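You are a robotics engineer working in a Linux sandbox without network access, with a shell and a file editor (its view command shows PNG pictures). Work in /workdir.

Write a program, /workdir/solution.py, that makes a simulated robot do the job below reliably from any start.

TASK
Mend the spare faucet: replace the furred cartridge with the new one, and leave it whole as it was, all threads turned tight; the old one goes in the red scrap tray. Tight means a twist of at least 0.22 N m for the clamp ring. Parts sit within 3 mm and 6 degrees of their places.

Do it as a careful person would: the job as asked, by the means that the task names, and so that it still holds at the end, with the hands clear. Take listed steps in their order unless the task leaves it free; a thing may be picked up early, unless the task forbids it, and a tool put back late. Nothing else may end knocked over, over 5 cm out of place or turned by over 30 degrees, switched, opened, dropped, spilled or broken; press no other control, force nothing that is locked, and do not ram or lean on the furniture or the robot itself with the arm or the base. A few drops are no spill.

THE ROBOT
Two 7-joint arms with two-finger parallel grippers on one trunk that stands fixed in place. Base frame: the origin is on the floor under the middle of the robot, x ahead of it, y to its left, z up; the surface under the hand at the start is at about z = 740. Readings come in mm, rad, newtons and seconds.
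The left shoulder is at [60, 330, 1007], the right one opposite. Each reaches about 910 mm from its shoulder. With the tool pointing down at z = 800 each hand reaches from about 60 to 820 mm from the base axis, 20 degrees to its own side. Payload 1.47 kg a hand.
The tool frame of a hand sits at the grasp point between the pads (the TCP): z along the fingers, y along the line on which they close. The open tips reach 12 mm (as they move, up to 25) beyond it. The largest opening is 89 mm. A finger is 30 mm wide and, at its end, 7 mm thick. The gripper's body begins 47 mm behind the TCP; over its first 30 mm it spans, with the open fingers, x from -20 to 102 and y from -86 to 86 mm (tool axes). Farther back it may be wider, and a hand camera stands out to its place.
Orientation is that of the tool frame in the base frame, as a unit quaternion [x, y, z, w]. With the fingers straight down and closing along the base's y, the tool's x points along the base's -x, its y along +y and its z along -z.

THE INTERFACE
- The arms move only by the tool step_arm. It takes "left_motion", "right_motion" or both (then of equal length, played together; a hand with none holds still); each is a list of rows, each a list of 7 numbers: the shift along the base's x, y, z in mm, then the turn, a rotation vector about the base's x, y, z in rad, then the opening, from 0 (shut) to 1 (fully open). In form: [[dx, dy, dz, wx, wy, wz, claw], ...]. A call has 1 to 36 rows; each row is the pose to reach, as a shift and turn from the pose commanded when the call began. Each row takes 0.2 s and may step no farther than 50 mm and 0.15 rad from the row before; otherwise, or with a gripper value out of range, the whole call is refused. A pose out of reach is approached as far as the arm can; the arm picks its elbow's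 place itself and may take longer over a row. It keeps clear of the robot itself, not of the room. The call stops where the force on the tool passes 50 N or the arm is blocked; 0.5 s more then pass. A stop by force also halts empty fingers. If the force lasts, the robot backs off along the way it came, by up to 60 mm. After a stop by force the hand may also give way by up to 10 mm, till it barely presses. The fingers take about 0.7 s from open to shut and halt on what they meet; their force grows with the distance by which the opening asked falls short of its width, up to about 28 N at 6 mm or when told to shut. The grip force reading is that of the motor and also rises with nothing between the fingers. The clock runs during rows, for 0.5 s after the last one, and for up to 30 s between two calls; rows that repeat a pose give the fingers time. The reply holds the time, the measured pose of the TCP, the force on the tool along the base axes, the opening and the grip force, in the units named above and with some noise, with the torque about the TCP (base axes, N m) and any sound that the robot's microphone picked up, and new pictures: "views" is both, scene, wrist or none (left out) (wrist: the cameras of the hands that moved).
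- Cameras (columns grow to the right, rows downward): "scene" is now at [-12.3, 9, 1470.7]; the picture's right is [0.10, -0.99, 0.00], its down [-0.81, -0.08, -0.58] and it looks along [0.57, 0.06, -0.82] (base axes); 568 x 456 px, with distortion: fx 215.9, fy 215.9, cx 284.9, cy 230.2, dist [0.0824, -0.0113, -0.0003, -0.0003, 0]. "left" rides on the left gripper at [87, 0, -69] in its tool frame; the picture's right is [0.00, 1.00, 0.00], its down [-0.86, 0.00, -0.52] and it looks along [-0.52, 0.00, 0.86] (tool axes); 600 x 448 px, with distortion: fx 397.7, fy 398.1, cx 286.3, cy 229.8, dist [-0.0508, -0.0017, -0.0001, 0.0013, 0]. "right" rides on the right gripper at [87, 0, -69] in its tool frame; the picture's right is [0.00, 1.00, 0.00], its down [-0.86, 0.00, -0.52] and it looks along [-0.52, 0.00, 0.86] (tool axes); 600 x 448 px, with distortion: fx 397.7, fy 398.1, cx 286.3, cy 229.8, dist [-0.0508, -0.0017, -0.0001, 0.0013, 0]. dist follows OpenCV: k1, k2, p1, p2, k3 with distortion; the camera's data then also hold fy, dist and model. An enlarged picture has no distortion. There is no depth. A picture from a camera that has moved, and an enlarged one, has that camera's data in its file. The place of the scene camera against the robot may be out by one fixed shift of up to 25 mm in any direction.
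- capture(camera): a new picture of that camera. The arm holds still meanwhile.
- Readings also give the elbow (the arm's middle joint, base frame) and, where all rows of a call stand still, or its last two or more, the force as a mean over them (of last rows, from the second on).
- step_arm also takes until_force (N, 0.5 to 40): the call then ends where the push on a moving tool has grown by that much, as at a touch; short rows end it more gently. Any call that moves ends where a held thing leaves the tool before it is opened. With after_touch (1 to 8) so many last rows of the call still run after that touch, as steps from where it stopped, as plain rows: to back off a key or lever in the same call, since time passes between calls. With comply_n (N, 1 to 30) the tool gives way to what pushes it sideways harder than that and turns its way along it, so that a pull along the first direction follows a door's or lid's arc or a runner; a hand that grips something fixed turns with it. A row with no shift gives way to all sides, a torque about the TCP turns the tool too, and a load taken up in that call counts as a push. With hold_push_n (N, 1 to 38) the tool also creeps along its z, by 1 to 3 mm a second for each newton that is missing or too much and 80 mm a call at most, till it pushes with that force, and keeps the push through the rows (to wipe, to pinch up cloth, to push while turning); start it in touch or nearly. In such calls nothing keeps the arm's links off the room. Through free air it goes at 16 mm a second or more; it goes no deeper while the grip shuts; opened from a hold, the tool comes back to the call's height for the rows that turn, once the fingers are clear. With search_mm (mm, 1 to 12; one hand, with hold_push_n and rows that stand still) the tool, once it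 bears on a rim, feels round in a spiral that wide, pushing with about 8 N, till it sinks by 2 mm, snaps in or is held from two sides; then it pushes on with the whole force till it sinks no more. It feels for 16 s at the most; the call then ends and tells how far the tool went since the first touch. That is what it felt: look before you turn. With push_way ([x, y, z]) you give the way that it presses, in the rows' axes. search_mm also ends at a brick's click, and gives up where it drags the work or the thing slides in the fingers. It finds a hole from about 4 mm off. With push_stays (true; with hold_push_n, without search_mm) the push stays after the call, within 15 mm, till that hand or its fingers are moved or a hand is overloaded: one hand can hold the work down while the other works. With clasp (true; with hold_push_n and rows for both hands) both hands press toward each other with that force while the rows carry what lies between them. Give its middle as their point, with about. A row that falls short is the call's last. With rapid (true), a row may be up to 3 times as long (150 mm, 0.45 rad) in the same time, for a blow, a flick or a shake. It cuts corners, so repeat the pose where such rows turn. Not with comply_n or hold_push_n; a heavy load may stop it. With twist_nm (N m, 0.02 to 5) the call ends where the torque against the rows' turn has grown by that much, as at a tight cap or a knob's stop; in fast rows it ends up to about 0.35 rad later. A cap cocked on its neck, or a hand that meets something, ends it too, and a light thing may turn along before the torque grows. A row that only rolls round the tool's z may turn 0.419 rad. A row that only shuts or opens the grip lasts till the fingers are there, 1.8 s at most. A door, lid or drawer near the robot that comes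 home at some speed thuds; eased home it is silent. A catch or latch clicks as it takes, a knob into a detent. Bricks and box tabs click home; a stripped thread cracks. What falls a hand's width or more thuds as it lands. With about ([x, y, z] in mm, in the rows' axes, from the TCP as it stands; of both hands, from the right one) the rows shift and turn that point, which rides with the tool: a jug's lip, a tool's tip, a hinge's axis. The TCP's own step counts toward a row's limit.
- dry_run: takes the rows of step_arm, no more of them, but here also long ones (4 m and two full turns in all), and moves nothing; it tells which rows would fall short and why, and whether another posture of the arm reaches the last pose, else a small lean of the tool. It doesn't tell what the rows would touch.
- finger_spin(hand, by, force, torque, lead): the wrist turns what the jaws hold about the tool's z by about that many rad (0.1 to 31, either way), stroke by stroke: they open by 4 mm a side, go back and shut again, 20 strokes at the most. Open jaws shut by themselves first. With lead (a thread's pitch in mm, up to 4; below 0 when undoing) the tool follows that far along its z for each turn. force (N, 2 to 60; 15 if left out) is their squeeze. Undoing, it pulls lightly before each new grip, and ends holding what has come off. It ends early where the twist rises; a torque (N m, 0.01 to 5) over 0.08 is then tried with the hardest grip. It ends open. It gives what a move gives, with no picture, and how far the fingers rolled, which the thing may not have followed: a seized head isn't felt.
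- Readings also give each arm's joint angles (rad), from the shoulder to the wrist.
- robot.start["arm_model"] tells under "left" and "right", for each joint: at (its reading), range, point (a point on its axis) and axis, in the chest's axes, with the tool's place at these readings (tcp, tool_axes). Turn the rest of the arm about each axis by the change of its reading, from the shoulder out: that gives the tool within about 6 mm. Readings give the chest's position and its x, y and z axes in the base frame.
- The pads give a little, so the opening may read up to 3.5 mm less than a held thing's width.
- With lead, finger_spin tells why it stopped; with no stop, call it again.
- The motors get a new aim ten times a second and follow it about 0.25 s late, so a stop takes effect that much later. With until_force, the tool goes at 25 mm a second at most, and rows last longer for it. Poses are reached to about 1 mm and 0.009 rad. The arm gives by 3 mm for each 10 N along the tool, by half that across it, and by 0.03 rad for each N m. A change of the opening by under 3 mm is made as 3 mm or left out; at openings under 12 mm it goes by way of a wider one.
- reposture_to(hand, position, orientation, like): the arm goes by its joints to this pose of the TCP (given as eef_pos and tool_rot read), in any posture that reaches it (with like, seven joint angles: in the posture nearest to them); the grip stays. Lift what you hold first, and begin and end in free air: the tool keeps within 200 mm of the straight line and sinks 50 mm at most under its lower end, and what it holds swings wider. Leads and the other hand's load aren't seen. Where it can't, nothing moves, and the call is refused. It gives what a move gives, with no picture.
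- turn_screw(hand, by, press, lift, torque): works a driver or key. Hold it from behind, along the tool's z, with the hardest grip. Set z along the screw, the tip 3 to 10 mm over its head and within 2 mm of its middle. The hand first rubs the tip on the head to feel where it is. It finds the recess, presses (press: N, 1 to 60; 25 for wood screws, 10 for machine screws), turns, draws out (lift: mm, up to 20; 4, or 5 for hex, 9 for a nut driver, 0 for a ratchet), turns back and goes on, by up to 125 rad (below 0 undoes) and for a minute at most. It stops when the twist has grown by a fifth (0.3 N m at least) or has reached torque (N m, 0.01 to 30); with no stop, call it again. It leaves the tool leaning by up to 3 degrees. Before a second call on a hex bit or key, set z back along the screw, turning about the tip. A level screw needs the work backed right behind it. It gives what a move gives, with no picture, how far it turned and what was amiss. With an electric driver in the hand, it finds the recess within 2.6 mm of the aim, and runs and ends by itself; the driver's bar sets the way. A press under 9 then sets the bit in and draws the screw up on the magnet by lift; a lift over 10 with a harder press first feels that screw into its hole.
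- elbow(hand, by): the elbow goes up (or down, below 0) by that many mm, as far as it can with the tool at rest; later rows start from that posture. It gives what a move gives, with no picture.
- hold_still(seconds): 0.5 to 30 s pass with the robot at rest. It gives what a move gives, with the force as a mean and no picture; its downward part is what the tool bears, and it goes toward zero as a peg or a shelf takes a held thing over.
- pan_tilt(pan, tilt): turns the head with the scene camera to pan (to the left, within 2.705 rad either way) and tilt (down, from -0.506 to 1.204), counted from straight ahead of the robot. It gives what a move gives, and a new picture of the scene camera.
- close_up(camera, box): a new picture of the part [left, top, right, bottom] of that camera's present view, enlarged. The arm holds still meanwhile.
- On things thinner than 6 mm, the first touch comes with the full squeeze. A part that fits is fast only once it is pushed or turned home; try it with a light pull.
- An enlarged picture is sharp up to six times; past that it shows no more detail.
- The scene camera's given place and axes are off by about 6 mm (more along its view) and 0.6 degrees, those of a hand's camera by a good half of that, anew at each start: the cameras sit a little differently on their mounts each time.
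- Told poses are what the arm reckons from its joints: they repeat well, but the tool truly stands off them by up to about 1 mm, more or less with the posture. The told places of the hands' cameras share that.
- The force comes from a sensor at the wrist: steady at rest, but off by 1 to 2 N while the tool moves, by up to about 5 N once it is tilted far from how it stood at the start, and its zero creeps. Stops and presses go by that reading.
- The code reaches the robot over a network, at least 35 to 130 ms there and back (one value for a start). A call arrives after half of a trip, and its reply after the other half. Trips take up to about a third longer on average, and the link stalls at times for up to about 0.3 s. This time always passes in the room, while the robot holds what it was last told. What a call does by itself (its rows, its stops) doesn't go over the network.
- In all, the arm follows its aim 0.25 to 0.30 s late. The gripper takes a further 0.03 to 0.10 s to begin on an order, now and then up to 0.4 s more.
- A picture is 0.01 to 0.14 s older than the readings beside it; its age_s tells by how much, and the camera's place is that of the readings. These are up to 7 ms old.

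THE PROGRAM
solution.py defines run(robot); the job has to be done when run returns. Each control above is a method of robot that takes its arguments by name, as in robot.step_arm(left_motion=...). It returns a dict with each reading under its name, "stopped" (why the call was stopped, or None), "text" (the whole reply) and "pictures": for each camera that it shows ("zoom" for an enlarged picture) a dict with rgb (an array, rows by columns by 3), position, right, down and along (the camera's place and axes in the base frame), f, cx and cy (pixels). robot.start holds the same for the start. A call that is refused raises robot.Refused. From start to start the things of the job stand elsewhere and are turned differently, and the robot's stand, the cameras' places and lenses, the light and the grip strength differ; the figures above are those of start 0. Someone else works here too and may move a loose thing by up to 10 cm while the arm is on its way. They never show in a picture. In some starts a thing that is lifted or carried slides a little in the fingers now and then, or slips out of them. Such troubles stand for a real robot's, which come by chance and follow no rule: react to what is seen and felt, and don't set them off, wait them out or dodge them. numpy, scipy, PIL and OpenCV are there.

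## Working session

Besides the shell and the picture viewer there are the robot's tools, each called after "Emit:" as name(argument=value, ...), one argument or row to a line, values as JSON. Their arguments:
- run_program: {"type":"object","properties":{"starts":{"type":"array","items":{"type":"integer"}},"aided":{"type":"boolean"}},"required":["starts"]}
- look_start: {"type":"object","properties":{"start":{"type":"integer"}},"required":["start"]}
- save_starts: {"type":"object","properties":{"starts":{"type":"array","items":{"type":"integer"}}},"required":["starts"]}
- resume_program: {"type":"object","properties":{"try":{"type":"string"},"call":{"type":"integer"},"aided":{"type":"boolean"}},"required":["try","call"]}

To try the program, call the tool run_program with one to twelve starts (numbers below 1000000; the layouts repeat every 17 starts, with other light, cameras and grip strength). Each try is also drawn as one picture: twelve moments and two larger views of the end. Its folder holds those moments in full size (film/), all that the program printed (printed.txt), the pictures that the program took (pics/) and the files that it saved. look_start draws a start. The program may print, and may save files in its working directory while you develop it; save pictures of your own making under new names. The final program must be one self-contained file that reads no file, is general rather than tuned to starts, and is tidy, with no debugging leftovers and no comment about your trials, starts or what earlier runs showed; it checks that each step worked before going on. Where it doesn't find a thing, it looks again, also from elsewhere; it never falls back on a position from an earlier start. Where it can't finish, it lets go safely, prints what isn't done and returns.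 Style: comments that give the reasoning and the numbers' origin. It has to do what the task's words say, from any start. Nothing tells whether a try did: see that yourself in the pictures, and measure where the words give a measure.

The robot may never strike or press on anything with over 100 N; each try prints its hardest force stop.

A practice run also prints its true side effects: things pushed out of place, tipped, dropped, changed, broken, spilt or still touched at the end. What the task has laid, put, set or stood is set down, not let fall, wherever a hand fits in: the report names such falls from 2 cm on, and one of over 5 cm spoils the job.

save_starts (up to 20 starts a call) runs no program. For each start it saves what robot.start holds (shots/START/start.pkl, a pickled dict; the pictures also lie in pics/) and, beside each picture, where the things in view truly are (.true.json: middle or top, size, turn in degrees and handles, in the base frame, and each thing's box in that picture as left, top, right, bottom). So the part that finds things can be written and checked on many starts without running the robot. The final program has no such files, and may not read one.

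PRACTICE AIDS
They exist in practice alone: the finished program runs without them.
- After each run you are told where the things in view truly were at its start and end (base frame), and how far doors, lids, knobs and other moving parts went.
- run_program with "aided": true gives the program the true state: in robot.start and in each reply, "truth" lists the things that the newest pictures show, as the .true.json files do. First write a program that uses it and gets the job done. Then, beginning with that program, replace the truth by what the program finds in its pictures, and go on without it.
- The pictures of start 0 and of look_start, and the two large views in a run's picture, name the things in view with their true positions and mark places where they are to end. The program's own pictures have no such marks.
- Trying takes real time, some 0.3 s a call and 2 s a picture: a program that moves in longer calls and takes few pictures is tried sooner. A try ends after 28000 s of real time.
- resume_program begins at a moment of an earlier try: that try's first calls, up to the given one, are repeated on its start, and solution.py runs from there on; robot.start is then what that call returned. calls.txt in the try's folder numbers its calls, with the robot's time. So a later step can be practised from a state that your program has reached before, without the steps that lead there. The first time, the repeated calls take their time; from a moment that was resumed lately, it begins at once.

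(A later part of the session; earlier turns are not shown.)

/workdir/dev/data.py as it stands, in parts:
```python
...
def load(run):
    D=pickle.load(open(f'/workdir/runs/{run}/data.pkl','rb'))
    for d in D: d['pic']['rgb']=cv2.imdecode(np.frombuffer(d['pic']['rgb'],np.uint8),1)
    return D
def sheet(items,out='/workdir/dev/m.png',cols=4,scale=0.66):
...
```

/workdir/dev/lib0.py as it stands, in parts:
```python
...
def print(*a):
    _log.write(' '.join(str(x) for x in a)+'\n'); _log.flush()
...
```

```bash
cd /workdir; ls; ls dev; cat dev/lib0.py; cat dev/c1.py
```

```text
dev
pics
runs
shots
solution.py
start0
c1.py
data.py
e1.py
e10.py
e11.py
e12.py
e13.py
e2.py
e3.py
e4.py
e5.py
e6.py
e7.py
e8.py
e9.py
last.sh
lib0.py
m.png
mont.py
ov.py
ov0.png
ov12.png
ov6.png
p4
top.py
import numpy as np, cv2
from scipy.spatial.transform import Rotation as Rot
np.set_printoptions(precision=2, suppress=True, linewidth=160)
_log=open('log.txt','w')
def print(*a):
    _log.write(' '.join(str(x) for x in a)+'\n'); _log.flush()
DOWN = np.diag([-1.0, 1.0, -1.0])
def rz(a): return Rot.from_rotvec([0,0,a]).as_matrix()
def pose(heading, lean=0.0):
    return rz(heading) @ Rot.from_rotvec([0,-lean,0]).as_matrix() @ DOWN
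class Rig:
    def __init__(s, robot):
        s.robot=robot; s.now=robot.start; s.truth={}; s.note(robot.start)
    def note(s, r):
        for t in r.get('truth',[]) or []: s.truth[t['name']]=t
        if 'left_eef_pos' in r: s.now=r
        return r
    def tell(s,*names):
        for n in names:
            t=s.truth.get(n)
            if t: print('   TRUTH',n,t['centre'],'yaw',t['yaw'],'tilt',t['tilt'],t['foot_top_z'])
class Hand:
    def __init__(s, rig, side):
        s.rig=rig; s.side=side; s.claw=1.0 if s.width>85 or rig.now[side+'_grip_force']<3 and False else (0.0 if rig.now[side+'_grip_force']>8 else min(1,s.width/89))
    @property
    def p(s): return np.array(s.rig.now[s.side+'_eef_pos'],float)
    @property
    def R(s): return Rot.from_quat(s.rig.now[s.side+'_tool_rot']).as_matrix()
    @property
    def width(s): return s.rig.now[s.side+'_gripper_width']
    @property
    def force(s): return np.array(s.rig.now[s.side+'_ft_force'])
    def show(s, tag=''):
        n=s.rig.now; R=s.R
        extra=[l for l in n['text'].split('\n') if not l.startswith(('left_','right_','time','chest','head','truth','left joints allow','right joints allow','stopped'))]
        print(f"{tag:14s} t={n['time']:.1f} {s.side[0]} p={s.p} hd={np.degrees(np.arctan2(-R[0,1],R[1,1])):.1f} z={R[:2,2]*57.3} F={s.force} T={n[s.side+'_torque']} w={s.width} g={n[s.side+'_grip_force']} q7={n[s.side+'_joint angles'][6]} stop={(n['stopped'] or '')[:70]} {extra}")
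    def rows(s, rows, **kw):
        r=s.rig.note(s.rig.robot.step_arm(**{s.side+'_motion':[[float(v) for v in row] for row in rows]}, **kw))
        s.claw=rows[-1][6]
        return r
    def go(s, p=None, R=None, claw=None, step=40, astep=0.14, hold=0, **kw):
        d=np.zeros(3) if p is None else np.array(p,float)-s.p
        w=np.zeros(3) if R is None else Rot.from_matrix(R@s.R.T).as_rotvec()
        return s.by(d,w,claw,step,astep,hold,**kw)
    def by(s,d,w=(0,0,0),claw=None,step=40,astep=0.14,hold=0,**kw):
        d=np.array(d,float); w=np.array(w,float)
        c=s.claw if claw is None else claw
        n=max(1,int(np.ceil(max(np.linalg.norm(d)/step,np.linalg.norm(w)/astep))))
        rows=[[*(d*k/n),*(w*k/n),c] for k in range(1,n+1)]
        rows+= [rows[-1]]*hold
        return s.rows(rows,**kw)
    def grip(s, claw, n=3):
        return s.rows([[0,0,0,0,0,0,claw]]*n)
    def snap(s):
        return s.rig.note(s.rig.robot.capture(camera=s.side))['pictures'][s.side]
    def zoom(s, X, half):
        R=s.R; c=s.p+R@np.array([87,0,-69.]); al=R@np.array([-.517,0,.856]); dn=R@np.array([-.856,0,-.517]); rt=R[:,1]
        v=np.array(X)-c; z=v@al; u0=286.3+397.7*(v@rt)/z; v0=229.8+398*(v@dn)/z; h=half*398/z
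        box=[max(0,u0-h*4/3),max(0,v0-h),min(600,u0+h*4/3),min(448,v0+h)]
        return s.rig.note(s.rig.robot.close_up(camera=s.side,box=[int(round(b)) for b in box]))['pictures']['zoom']
import pickle
def run(robot):
    g=Rig(robot); r=Hand(g,'right'); l=Hand(g,'left'); data=[]
    def keep(tag,pic,h=r):
        q=dict(pic); q['rgb']=cv2.imencode('.png',pic['rgb'])[1].tobytes()
        data.append(dict(tag=tag,pic=q,p=h.p,R=h.R,w=h.width,truth=dict(g.truth)))
    def brief(tag,name,h=r):
        n=g.now; t=g.truth.get(name,{'centre':0,'yaw':0,'tilt':0,'foot_top_z':0})
        print(f"{tag} {name} t={n['time']:.0f} p={h.p} F={h.force} w={h.width} el={n[h.side+'_elbow'][2]} | {t['centre']} {t['foot_top_z']} {t['yaw']} {t['tilt']}", (n['stopped'] or '')[30:70], [x for x in n['text'].split('\n') if x.startswith('heard')] or '')
    def axis(name):
        t=g.truth[name]; c=np.array(t['centre'],float); a=np.radians(t['yaw'])
        k={'faucet lever':33,'spare faucet':35}.get(name,0)
        return c[:2]-k*np.array([np.cos(a),np.sin(a)])
    H=np.radians(-90); V=np.array([0,-1.])
    def hover(tag,xy,top,h=r,head=H,wide=True):
        h.go([*xy,top+60],pose(head),step=45)
        if wide: keep(tag+'_wide',h.snap(),h)
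        keep(tag,h.zoom([*xy,top-15],42),h)
    def held(tag,name,z):
        keep(tag,r.zoom(r.p+[0,0,z],48)); brief(tag,name)
    def pick(name,tag,top,z,claw,head=H,lift=960):
        for k in range(4):
            xy=axis(name); r.go([*r.p[:2],max(r.p[2],950)]); r.go([*xy,955],pose(head),claw=1); hover(tag,xy,top,head=head)
            if np.linalg.norm(axis(name)-xy)>3: print('MOVED',name,axis(name)-xy); continue
            if g.truth[name]['tilt']>5: raise RuntimeError('tilted '+name)
            r.go([*xy,z],claw=claw/89,step=25); r.grip(0,3); held(tag+'_grip',name,-15)
            r.go([*xy,lift],step=6); st=g.now['stopped']; held(tag+'_held',name,-15); inhand(name,z-(g.truth[name].get('z0',0)))
            if r.width>5: return
            print('SLIPPED',name,'from z',z,'at',r.p,st); g.note(robot.hold_still(seconds=1)); r.go([*r.p[:2],1000],claw=1); keep('slipped',r.snap()); brief('LANDED',name)
        raise RuntimeError('no pick')
    def inhand(name,z=0):
        t=g.truth[name]; print('INHAND',name,np.array([*axis(name),t['foot_top_z'][0]])-r.p,t['tilt'])
    def park(name,xy,z,claw):
        r.go([*xy,r.p[2]],pose(H),step=20); print('carry',g.now['stopped']); r.go([*xy,z+22],step=20); print('carry',g.now['stopped']); r.by([0,0,-32],step=2,until_force=3); r.snap(); brief('set',name)
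        if r.width<5: raise RuntimeError('lost '+name)
        r.grip(claw/89); r.go([*xy,950])
    def put(name,tag,z,claw,head=H):
        P=axis('spare faucet'); r.go([*(P+35*V),955],pose(head),step=20); print('carry',g.now['stopped']); keep(tag+'_over_wide',r.snap()); P=axis('spare faucet')
        keep(tag+'_over',r.zoom([*P,845],42)); r.go([*P,955]); held(tag+'_held2',name,-15); inhand(name)
        if r.width<5: raise RuntimeError('lost '+name)
        r.go([*P,z+62]); r.by([0,0,-68],step=2,until_force=4); held(tag+'_in',name,-15)
    def press(name,w,z):
        P=axis('spare faucet'); r.go([*P,z+6]); r.grip(w/89); r.go([*P,z+6]); r.by([0,0,-10],step=1,until_force=4); brief('tips',name)
        for f in (26,32):
            r.rows([[0,0,0,0,0,0,w/89]]*10,hold_push_n=f); heard='snap' in g.now['text']; brief(f'press {f}',name)
            if heard: break
        r.go([*P,955],claw=None); r.grip(1)
    def roll(q): r.by([0,0,0],[0,0,g.now['right_joint angles'][6]-q],astep=0.4)
    try:
        l.go([330,480,1080],pose(0.5)); r.go([330,-480,1080],pose(-0.5))
        keep('scene',g.note(robot.capture(camera='scene'))['pictures']['scene'])
        P=axis('spare faucet'); Y=np.radians(g.truth['spare faucet']['yaw'])
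        r.go([P[0]-40,P[1]-40,1080],pose(H)); keep('high',r.snap()); P=axis('spare faucet')
        for hd,dz,fw,sd in ((-90,60,0,0),(-90,150,-20,50),(-20,60,25,-30),(-20,130,0,0),(-150,60,25,30),(-210,130,-30,-40),(-270,55,0,0),(-270,150,25,40)):
            a=np.radians(hd); o=fw*np.array([np.cos(a),np.sin(a)])+sd*np.array([-np.sin(a),np.cos(a)])
            d=np.array([*(P+o),892+dz])-r.p; cur=getattr(r,'hd',H); r.by(d,[0,0,a-cur],astep=0.14); r.hd=a
            keep('cal',r.zoom([*P,892],30))
        r.by([0,0,0],[0,0,np.pi],astep=0.4)
        S={'faucet lever':P+[-150,-10],'dome cover':P+[-140,85],'clamp ring':P+[-60,150],'furred cartridge':P+[-150,170]}
        pick('faucet lever','lever_on',892,891,60,head=Y); park('faucet lever',S['faucet lever'],767,60)
        pick('dome cover','dome_on',859,852.5,75); park('dome cover',S['dome cover'],765,75)
        P=axis('spare faucet'); r.go([*P,950],claw=1); hover('ring_on',P,862)
        r.go([*P,855],claw=64/89,step=25)
        for stroke in range(5):
            roll(2.4); r.go([*P,855]); r.grip(0,3); r.by([0,0,1.2],[0,0,4.9],astep=0.3,twist_nm=0.9)
            if stroke>=3:
                r.by([0,0,8],step=1,until_force=5)
                if not g.now['stopped']: break
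            r.grip(64/89)
        r.go([*P,950],step=6); print('carry',g.now['stopped']); roll(-1.1); held('ring_on_held','clamp ring',-15); inhand('clamp ring'); park('clamp ring',S['clamp ring'],765,68)
        pick('furred cartridge','old_on',870,869,50); park('furred cartridge',S['furred cartridge'],803,50)
        hover('old_table',axis('furred cartridge'),810); r.go([*r.p[:2],950]); r.go([*axis('spare faucet'),950]); hover('bore',axis('spare faucet'),850)
        r.go([P[0]-130,P[1]+40,1020]); keep('parts_high',r.snap())
        r.go([400,-400,1020]); keep('scene2',g.note(robot.capture(camera='scene'))['pictures']['scene'])
        C=axis('furred cartridge'); HL=np.radians(90)
        l.go([*C,980],pose(HL)); hover('old_left',C,810,h=l,head=HL); C=axis('furred cartridge')
        l.go([*C,803],claw=55/89); l.grip(0,3); l.go([*C,870],step=6); print('carry',g.now['stopped']); T=np.array(g.truth['scrap tray']['top'][:2])
        l.go([*T,870],step=30); keep('tray',l.snap(),l); l.go([*T,830]); l.by([0,0,-32],step=2,until_force=3); l.grip(55/89); l.go([*T,950]); keep('tray_after',l.snap(),l); brief('scrap','furred cartridge',l)
        l.go([330,480,1080])
        pick('new cartridge','new_tray',815,807,55); put('new cartridge','new',869,50); r.grip(50/89); hover('new_on',axis('spare faucet'),870,wide=False)
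        pick('clamp ring','ring_table',760,765,68); put('clamp ring','ring',859,64)
        P=axis('spare faucet'); turns=0
        for stroke in range(7):
            a=min(4.9,2.5-g.now['right_joint angles'][6]); q0=g.now['right_joint angles'][6]
            r.by([0,0,-1.5*a/6.283-(1 if stroke==0 else 0)],[0,0,-a],astep=0.2,twist_nm=0.15); turns+=(g.now['right_joint angles'][6]-q0)/6.283
            if g.now['stopped']: break
            r.grip(64/89); roll(-2.4); r.go([*P,855]); r.grip(0,3)
        tz=[]
        for k in range(12):
            r.by([0,0,0],[0,0,-0.04]); tz.append(g.now['right_torque'][2])
            if sum(t>0.38 for t in tz)>=2: break
        print('turns',turns,'tz',tz)
        r.grip(64/89); r.go([*P,950],claw=None); roll(-1.1); hover('ring_new',P,862,wide=False); brief('tight','clamp ring')
        pick('dome cover','dome_table',771,765,75); put('dome cover','dome',854,75); r.grip(75/89); press('dome cover',31,885); hover('dome_new',axis('spare faucet'),859,wide=False)
        pick('faucet lever','lever_table',768,767,60,head=np.radians(g.truth['faucet lever']['yaw'])); put('faucet lever','lever',892,60,head=np.radians(g.truth['spare faucet']['yaw'])); r.grip(60/89); press('faucet lever',0,918)
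        hover('lever_new',axis('spare faucet'),892); brief('end','faucet lever')
    except Exception as e:
        print('EXC',repr(e))
        r.go([*r.p[:2],1020]); keep('fail',r.snap())
    pickle.dump(data,open('data.pkl','wb'))
```

```bash
cd /workdir; cat dev/data.py dev/top.py dev/mont.py dev/last.sh; ls runs; nproc; free -g; python3 -c "import cv2,scipy,numpy;print(cv2.__version__,scipy.__version__,numpy.__version__)"
```

```text
import pickle, cv2, numpy as np
def load(run):
    D=pickle.load(open(f'/workdir/runs/{run}/data.pkl','rb'))
    for d in D: d['pic']['rgb']=cv2.imdecode(np.frombuffer(d['pic']['rgb'],np.uint8),1)
    return D
def sheet(items,out='/workdir/dev/m.png',cols=4,scale=0.66):
    g=[]
    for name,rgb in items:
        c=np.zeros((448,600,3),np.uint8); s=min(600/rgb.shape[1],448/rgb.shape[0],1); i=cv2.resize(rgb,None,fx=s,fy=s,interpolation=cv2.INTER_AREA)[:448,:600,::-1]; c[:i.shape[0],:i.shape[1]]=i
        c=cv2.resize(c,None,fx=scale,fy=scale,interpolation=cv2.INTER_AREA)
        cv2.putText(c,name,(3,13),0,0.45,(0,255,255),1); g.append(c)
    while len(g)%cols: g.append(g[0]*0)
    cv2.imwrite(out,np.vstack([np.hstack(g[k:k+cols]) for k in range(0,len(g),cols)]))
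import json, pickle, numpy as np, cv2
def project(pic,X):
    v=X-pic['position']; x=v@pic['right']; y=v@pic['down']; z=v@pic['along']
    z=np.where(z>1,z,1e-3); x=x/z; y=y/z
    if 'dist' in pic:
        k1,k2,p1,p2,k3=pic['dist']; r2=x*x+y*y; f=1+k1*r2+k2*r2**2+k3*r2**3
        x,y=x*f+2*p1*x*y+p2*(r2+2*x*x), y*f+p1*(r2+2*y*y)+2*p2*x*y
    return np.stack([pic['f']*x+pic['cx'],pic.get('fy',pic['f'])*y+pic['cy']],-1)
g=[]
for s in range(17):
    d=pickle.load(open(f'shots/{s}/start.pkl','rb'))
    pic=d['pictures']['scene']
    xs=np.arange(1050,150,-4.); ys=np.arange(750,-850,-4.)
    X=np.stack(np.broadcast_arrays(xs[:,None],ys[None,:],740.),-1)
    uv=project(pic,X).astype(np.float32)
    im=cv2.remap(pic['rgb'][:,:,::-1].copy(),uv[...,0],uv[...,1],cv2.INTER_LINEAR)
    for x in range(200,1050,100): cv2.line(im,(0,(1050-x)//4),(10,(1050-x)//4),(0,255,255),1)
    cv2.circle(im,((750+330)//4,(1050-60)//4),712//4,(0,255,0),1)
    cv2.circle(im,((750-330)//4,(1050-60)//4),712//4,(255,255,0),1)
    cv2.putText(im,str(s),(14,14),0,0.5,(0,255,255))
    g.append(im)
while len(g)%4: g.append(g[0]*0)
cv2.imwrite('dev/m.png',np.vstack([np.hstack(g[k:k+4]) for k in range(0,len(g),4)]))
import sys, cv2, numpy as np
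out=sys.argv[1]; cols=int(sys.argv[2]); fs=sys.argv[3:]
W,H=600,448
g=[]
for f in fs:
    i=cv2.imread(f); s=min(W/i.shape[1],H/i.shape[0])
    if abs(s-1)>0.06: i=cv2.resize(i,None,fx=s,fy=s,interpolation=cv2.INTER_AREA)
    c=np.zeros((H,W,3),np.uint8); i=i[:H,:W]; c[:i.shape[0],:i.shape[1]]=i
    cv2.putText(c,f.split('/')[-1][:-4],(4,16),cv2.FONT_HERSHEY_SIMPLEX,0.5,(0,255,255),1)
    g.append(c)
while len(g)%cols: g.append(g[0]*0)
cv2.imwrite(out,np.vstack([np.hstack(g[k:k+cols]) for k in range(0,len(g),cols)]))
d=$(ls -d /workdir/runs/* | tail -1); echo $d; cat $d/log.txt | cut -c1-${1:-300}; ls $d/pics | grep png | tr '\n' ' '; tail -1 $d/calls.txt
001_start0
003_start0
004_start0
005_start0
006_start0
007_start0
008_start0
009_start0
010_start0
011_start0
012_start0
013_start0
014_start3
015_start3
016_start3
017_start1
017_start13
017_start15
018_start0
018_start10
018_start13
018_start2
018_start5
018_start6
018_start8
018_start9
2
               total        used        free      shared  buff/cache   available
Mem:               3           0           3           0           0           3
Swap:              0           0           0
4.12.0 1.16.1 2.3.5
```

```bash
cd /workdir; cat runs/018_start8/log.txt | cut -c1-260; ls runs/018_start8 runs/018_start8/film; cat runs/018_start8/calls.txt | tail -20 | cut -c1-200
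```

```text
lever_on_grip faucet lever t=37 p=[527.9  37.6 891.1] F=[2.9 1.1 0. ] w=37.5 el=1237.0 | [535.0, 5.0, 878.0] [864.0, 892.0] -77.0 0  
lever_on_held faucet lever t=40 p=[527.5  36.4 959.4] F=[ 0.  -0.1 -0.8] w=37.5 el=1248.1 | [534.0, 4.0, 946.0] [932.0, 960.0] -77.0 0  ['heard: pop']
INHAND faucet lever [ -0.92  -0.25 -27.4 ] 0
carry None
carry stopped in row 9 (right hand): the force on the tool passed its limit at 50 N (the readings are from after the stop); the commanded pose is now the measured one
set faucet lever t=47 p=[378.4  27.6 791.8] F=[-0.5 -0.4  0.2] w=0.0 el=1267.9 | [361.0, 5.0, 754.0] [740.0, 768.0] -88.0 0  the force on the tool changed by as muc 
EXC RuntimeError('lost faucet lever')
runs/018_start8:
calls.txt
data.pkl
film
film.png
log.txt
pics
printed.txt
solution.py

runs/018_start8/film:
00_0s.png
01_5s.png
02_11s.png
03_11s.png
04_16s.png
05_21s.png
06_26s.png
07_33s.png
08_40s.png
09_40s.png
10_46s.png
11_49s.png
19 26.5 s close_up
20 27.8 s step_arm
21 27.9 s close_up
22 30.3 s step_arm
23 31.3 s step_arm
24 32.5 s step_arm
25 33.4 s step_arm
26 33.5 s capture
27 33.7 s close_up
28 35.0 s step_arm
29 36.6 s step_arm
30 36.7 s close_up
31 39.8 s step_arm
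32 39.9 s close_up
33 42.4 s step_arm
34 45.6 s step_arm
35 46.7 s step_arm
36 46.9 s capture
37 48.7 s step_arm
38 48.8 s capture
```

View /workdir/start0/pics/000_scene.png

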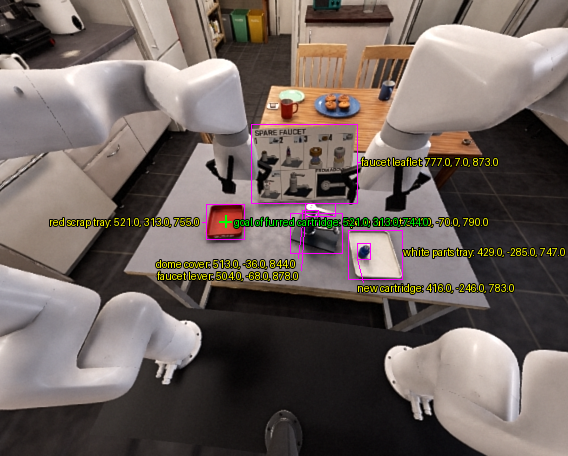

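```bash
cd /workdir; python3 dev/mont.py dev/m.png 2 runs/018_start8/film/09_40s.png runs/018_start8/film/10_46s.png runs/018_start8/film/11_49s.png $(ls runs/018_start8/pics/*.png | tail -1); cat runs/018_start8/printed.txt | head -20; ls runs/018_start8/pics | tail -8
```

```text
035_zoom.json
035_zoom.png
038_zoom.json
038_zoom.png
043_right.json
043_right.png
045_right.json
045_right.png
```

View /workdir/dev/m.png

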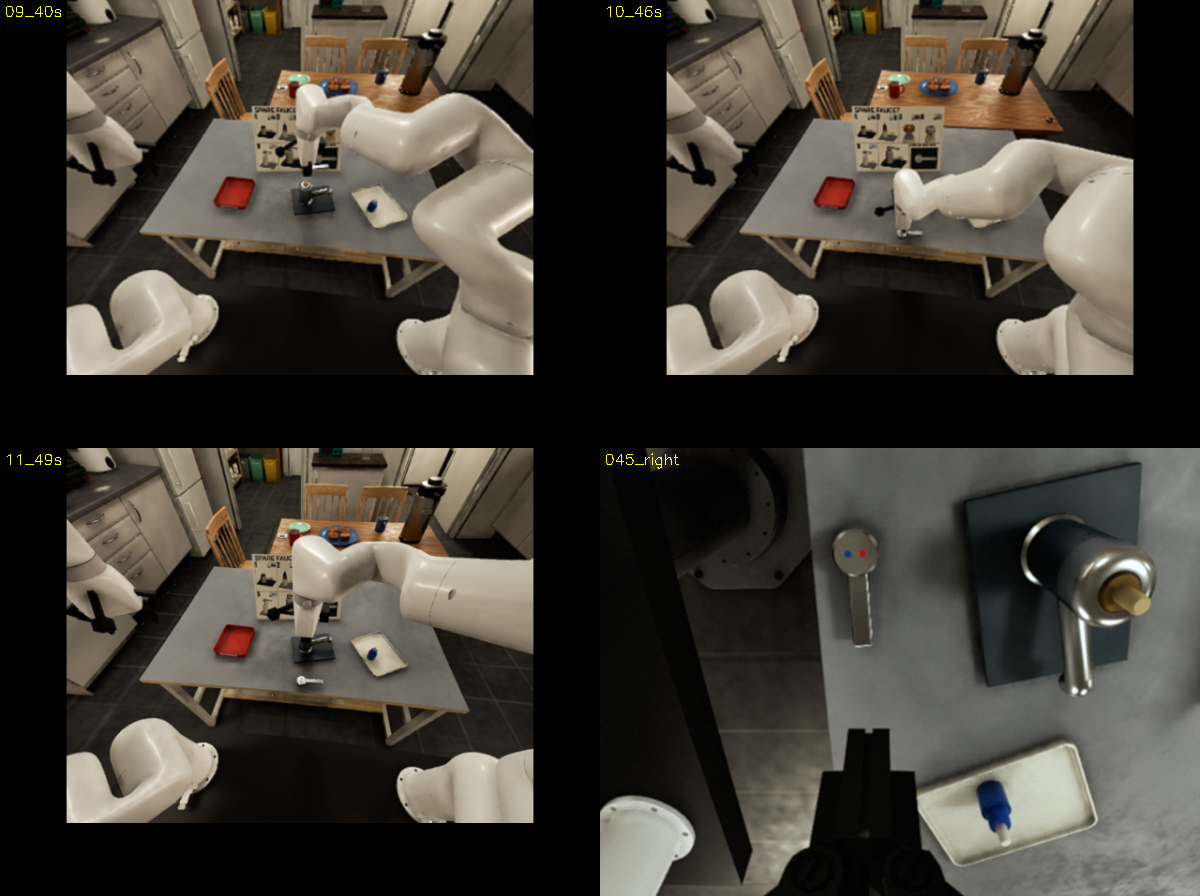

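```bash
cd /workdir; python3 dev/top.py; cp dev/m.png dev/top_all.png; python3 - <<'E'
import sys; sys.path.insert(0,'dev')
from data import *
items=[]
for run in ['017_start1','018_start2','018_start5','018_start9','018_start10']:
    D=load(run)
    for tag in ['lever_on','dome_on','ring_on','old_on','bore']:
        d=[x for x in D if x['tag']==tag][-1]; items.append((run[4:]+' '+tag,d['pic']['rgb']))
sheet(items,cols=5,scale=0.6)
E
```

```text
(no output)
```

View /workdir/dev/top_all.png

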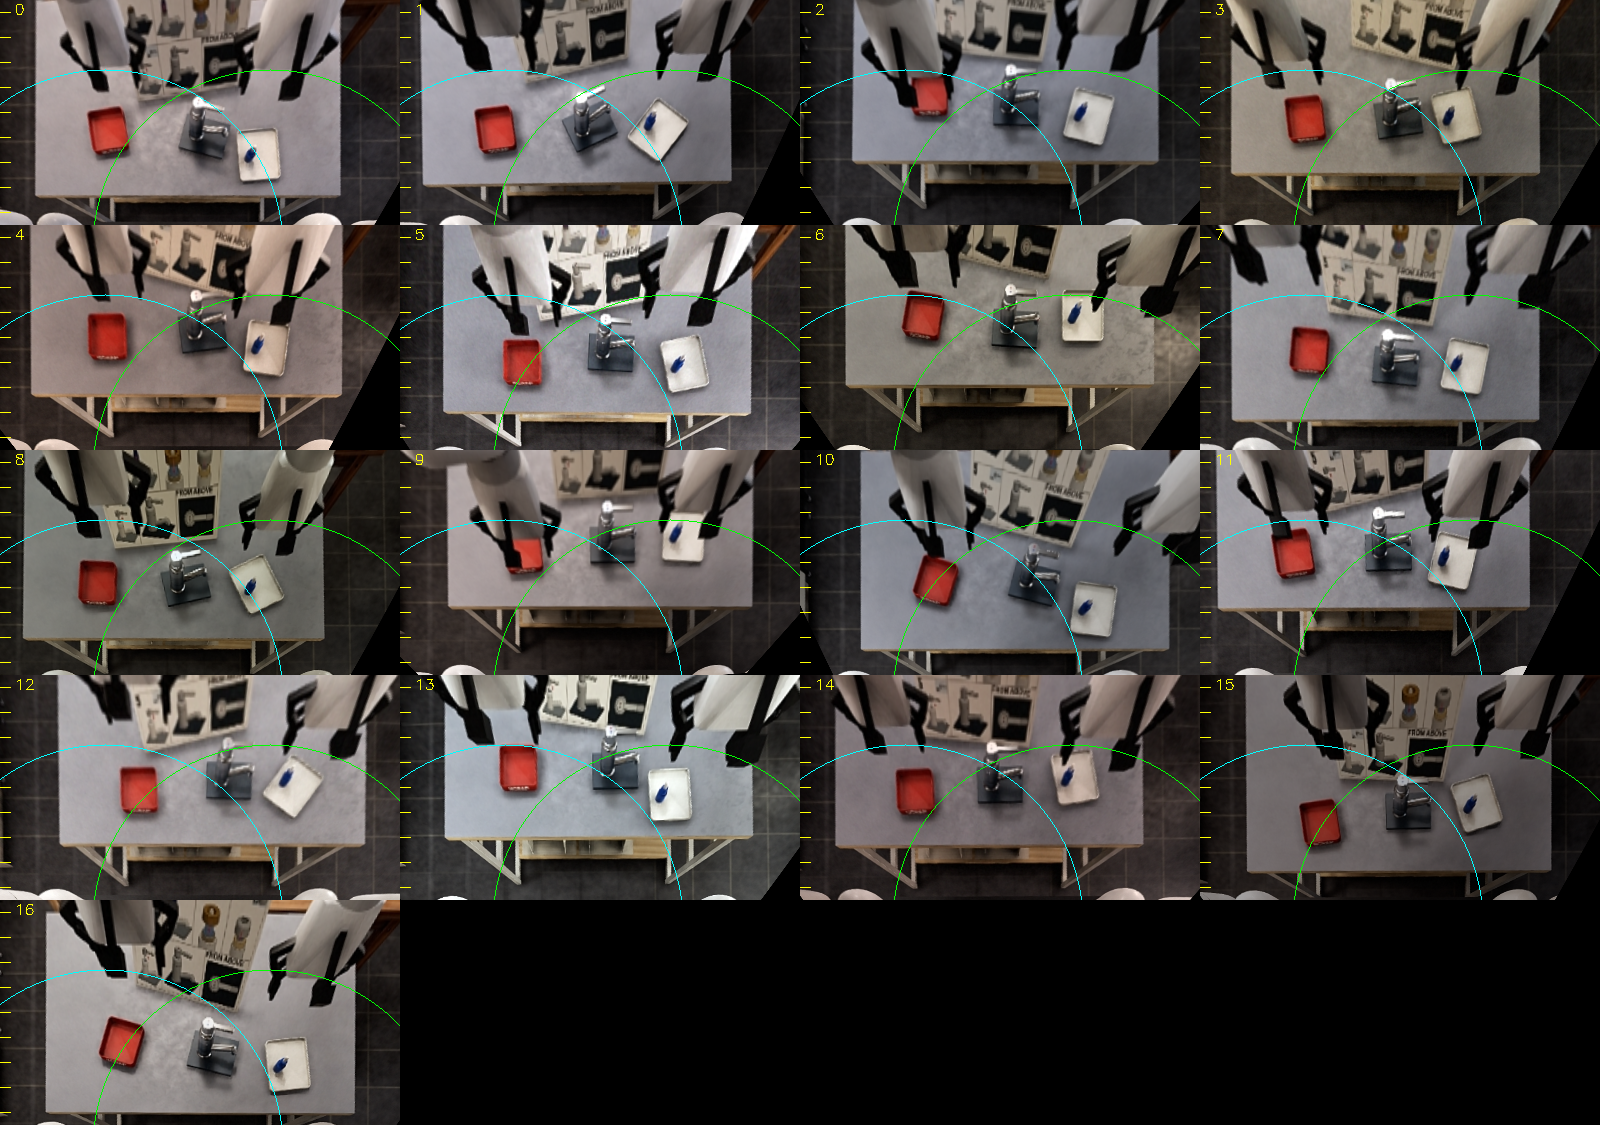

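View /workdir/dev/m.png

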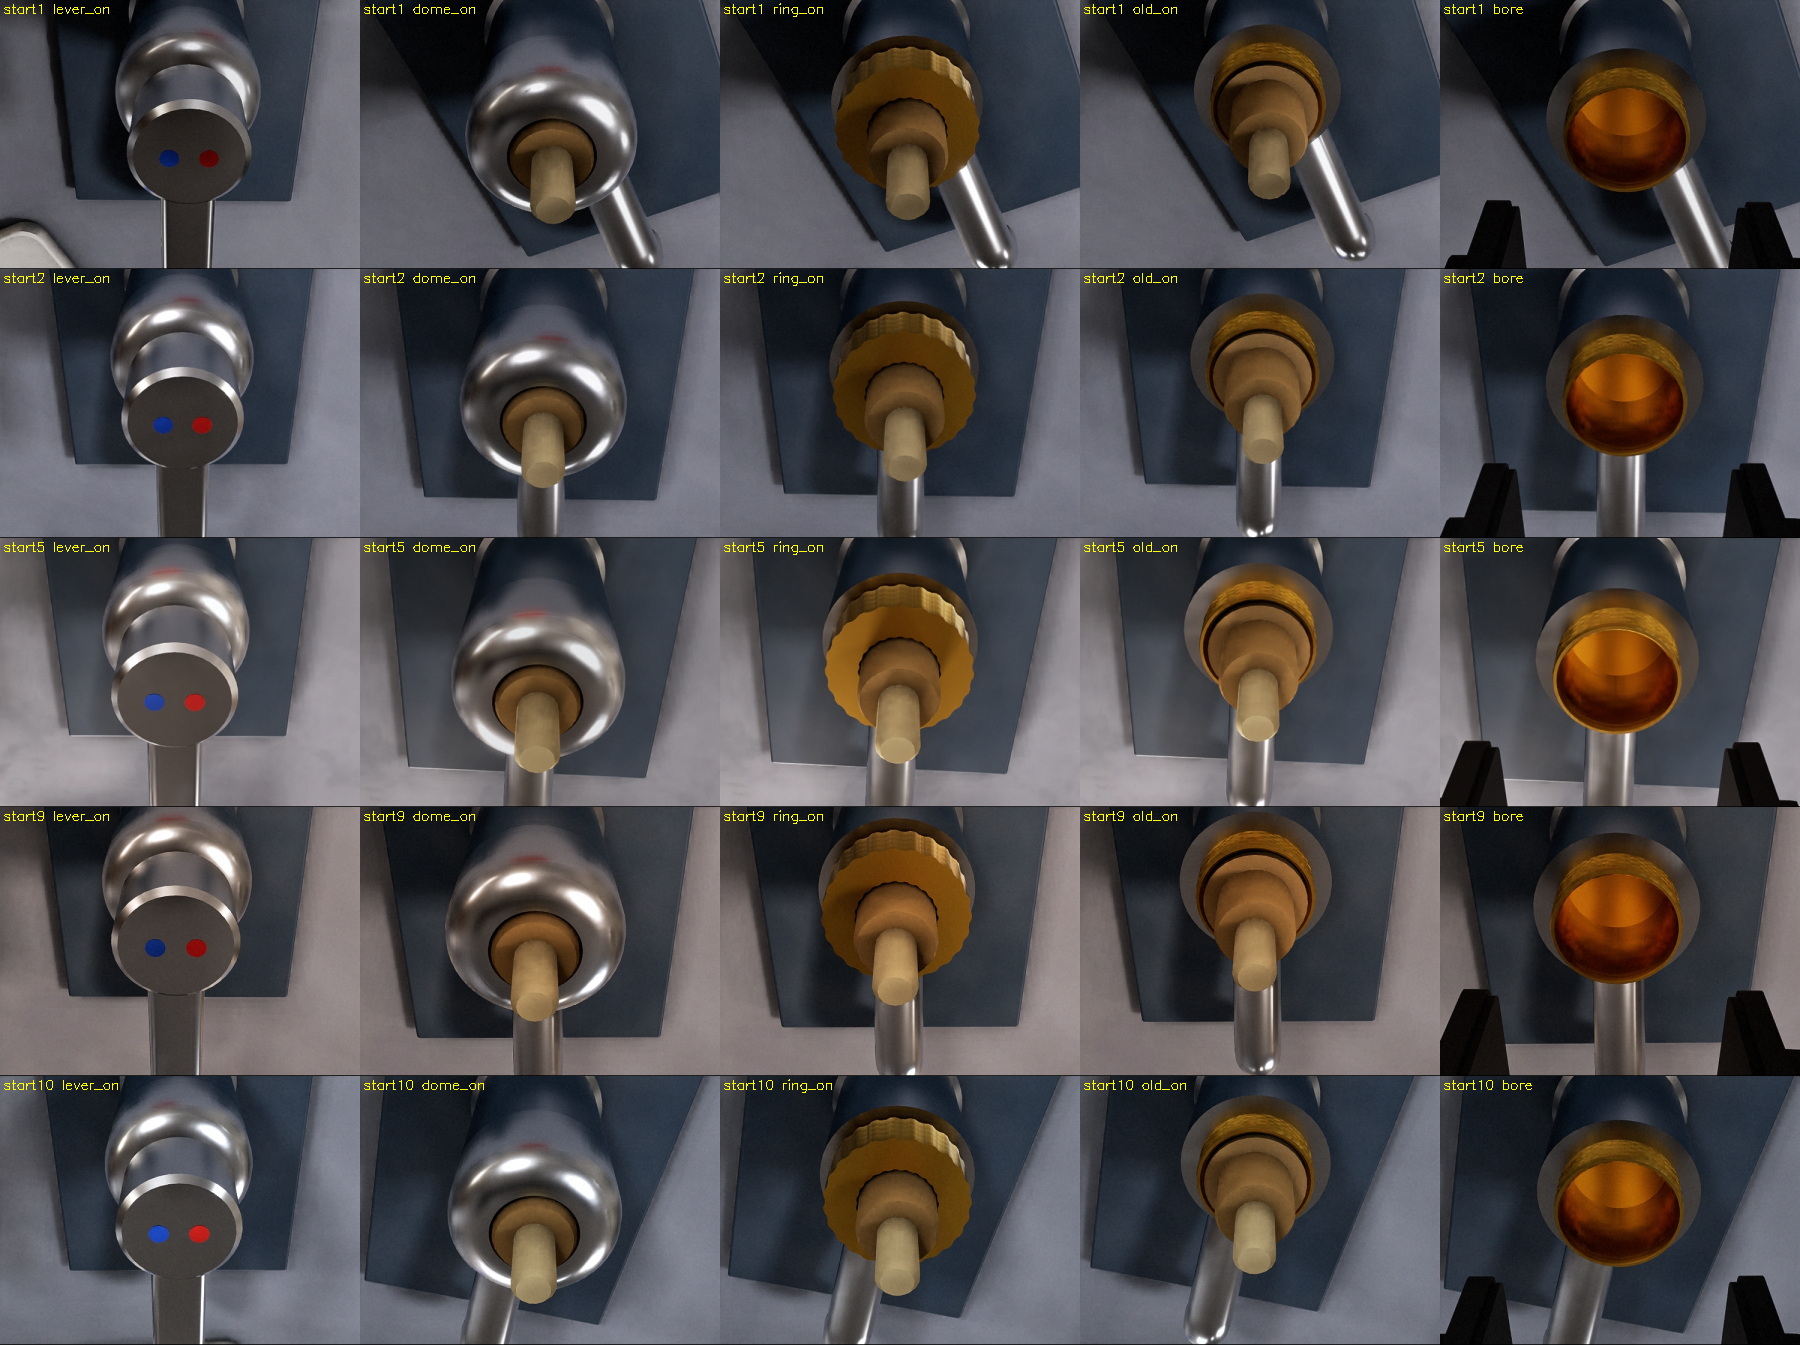

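```bash
cd /workdir; python3 - <<'E'
import sys; sys.path.insert(0,'dev')
from data import *
items=[]
for run in ['017_start1','018_start5','018_start9']:
    D=load(run)
    for tag in ['lever_table','dome_table','ring_table','new_tray','old_table','lever_over','dome_over','ring_over','new_over','parts_high']:
        d=[x for x in D if x['tag']==tag][-1]; items.append((run[4:]+' '+tag,d['pic']['rgb']))
sheet(items,cols=5,scale=0.6)
items=[]
for run in ['017_start1','018_start5']:
    D=load(run)
    for tag in ['lever_table_held','dome_table_held','ring_table_held','new_tray_held','lever_in','dome_in','ring_in','new_in']:
        d=[x for x in D if x['tag']==tag][-1]; items.append((run[4:]+' '+tag,d['pic']['rgb']))
sheet(items,out='dev/m2.png',cols=4,scale=0.66)
E
```

```text
(no output)
```

View /workdir/dev/m.png

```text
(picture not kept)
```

View /workdir/dev/m2.png

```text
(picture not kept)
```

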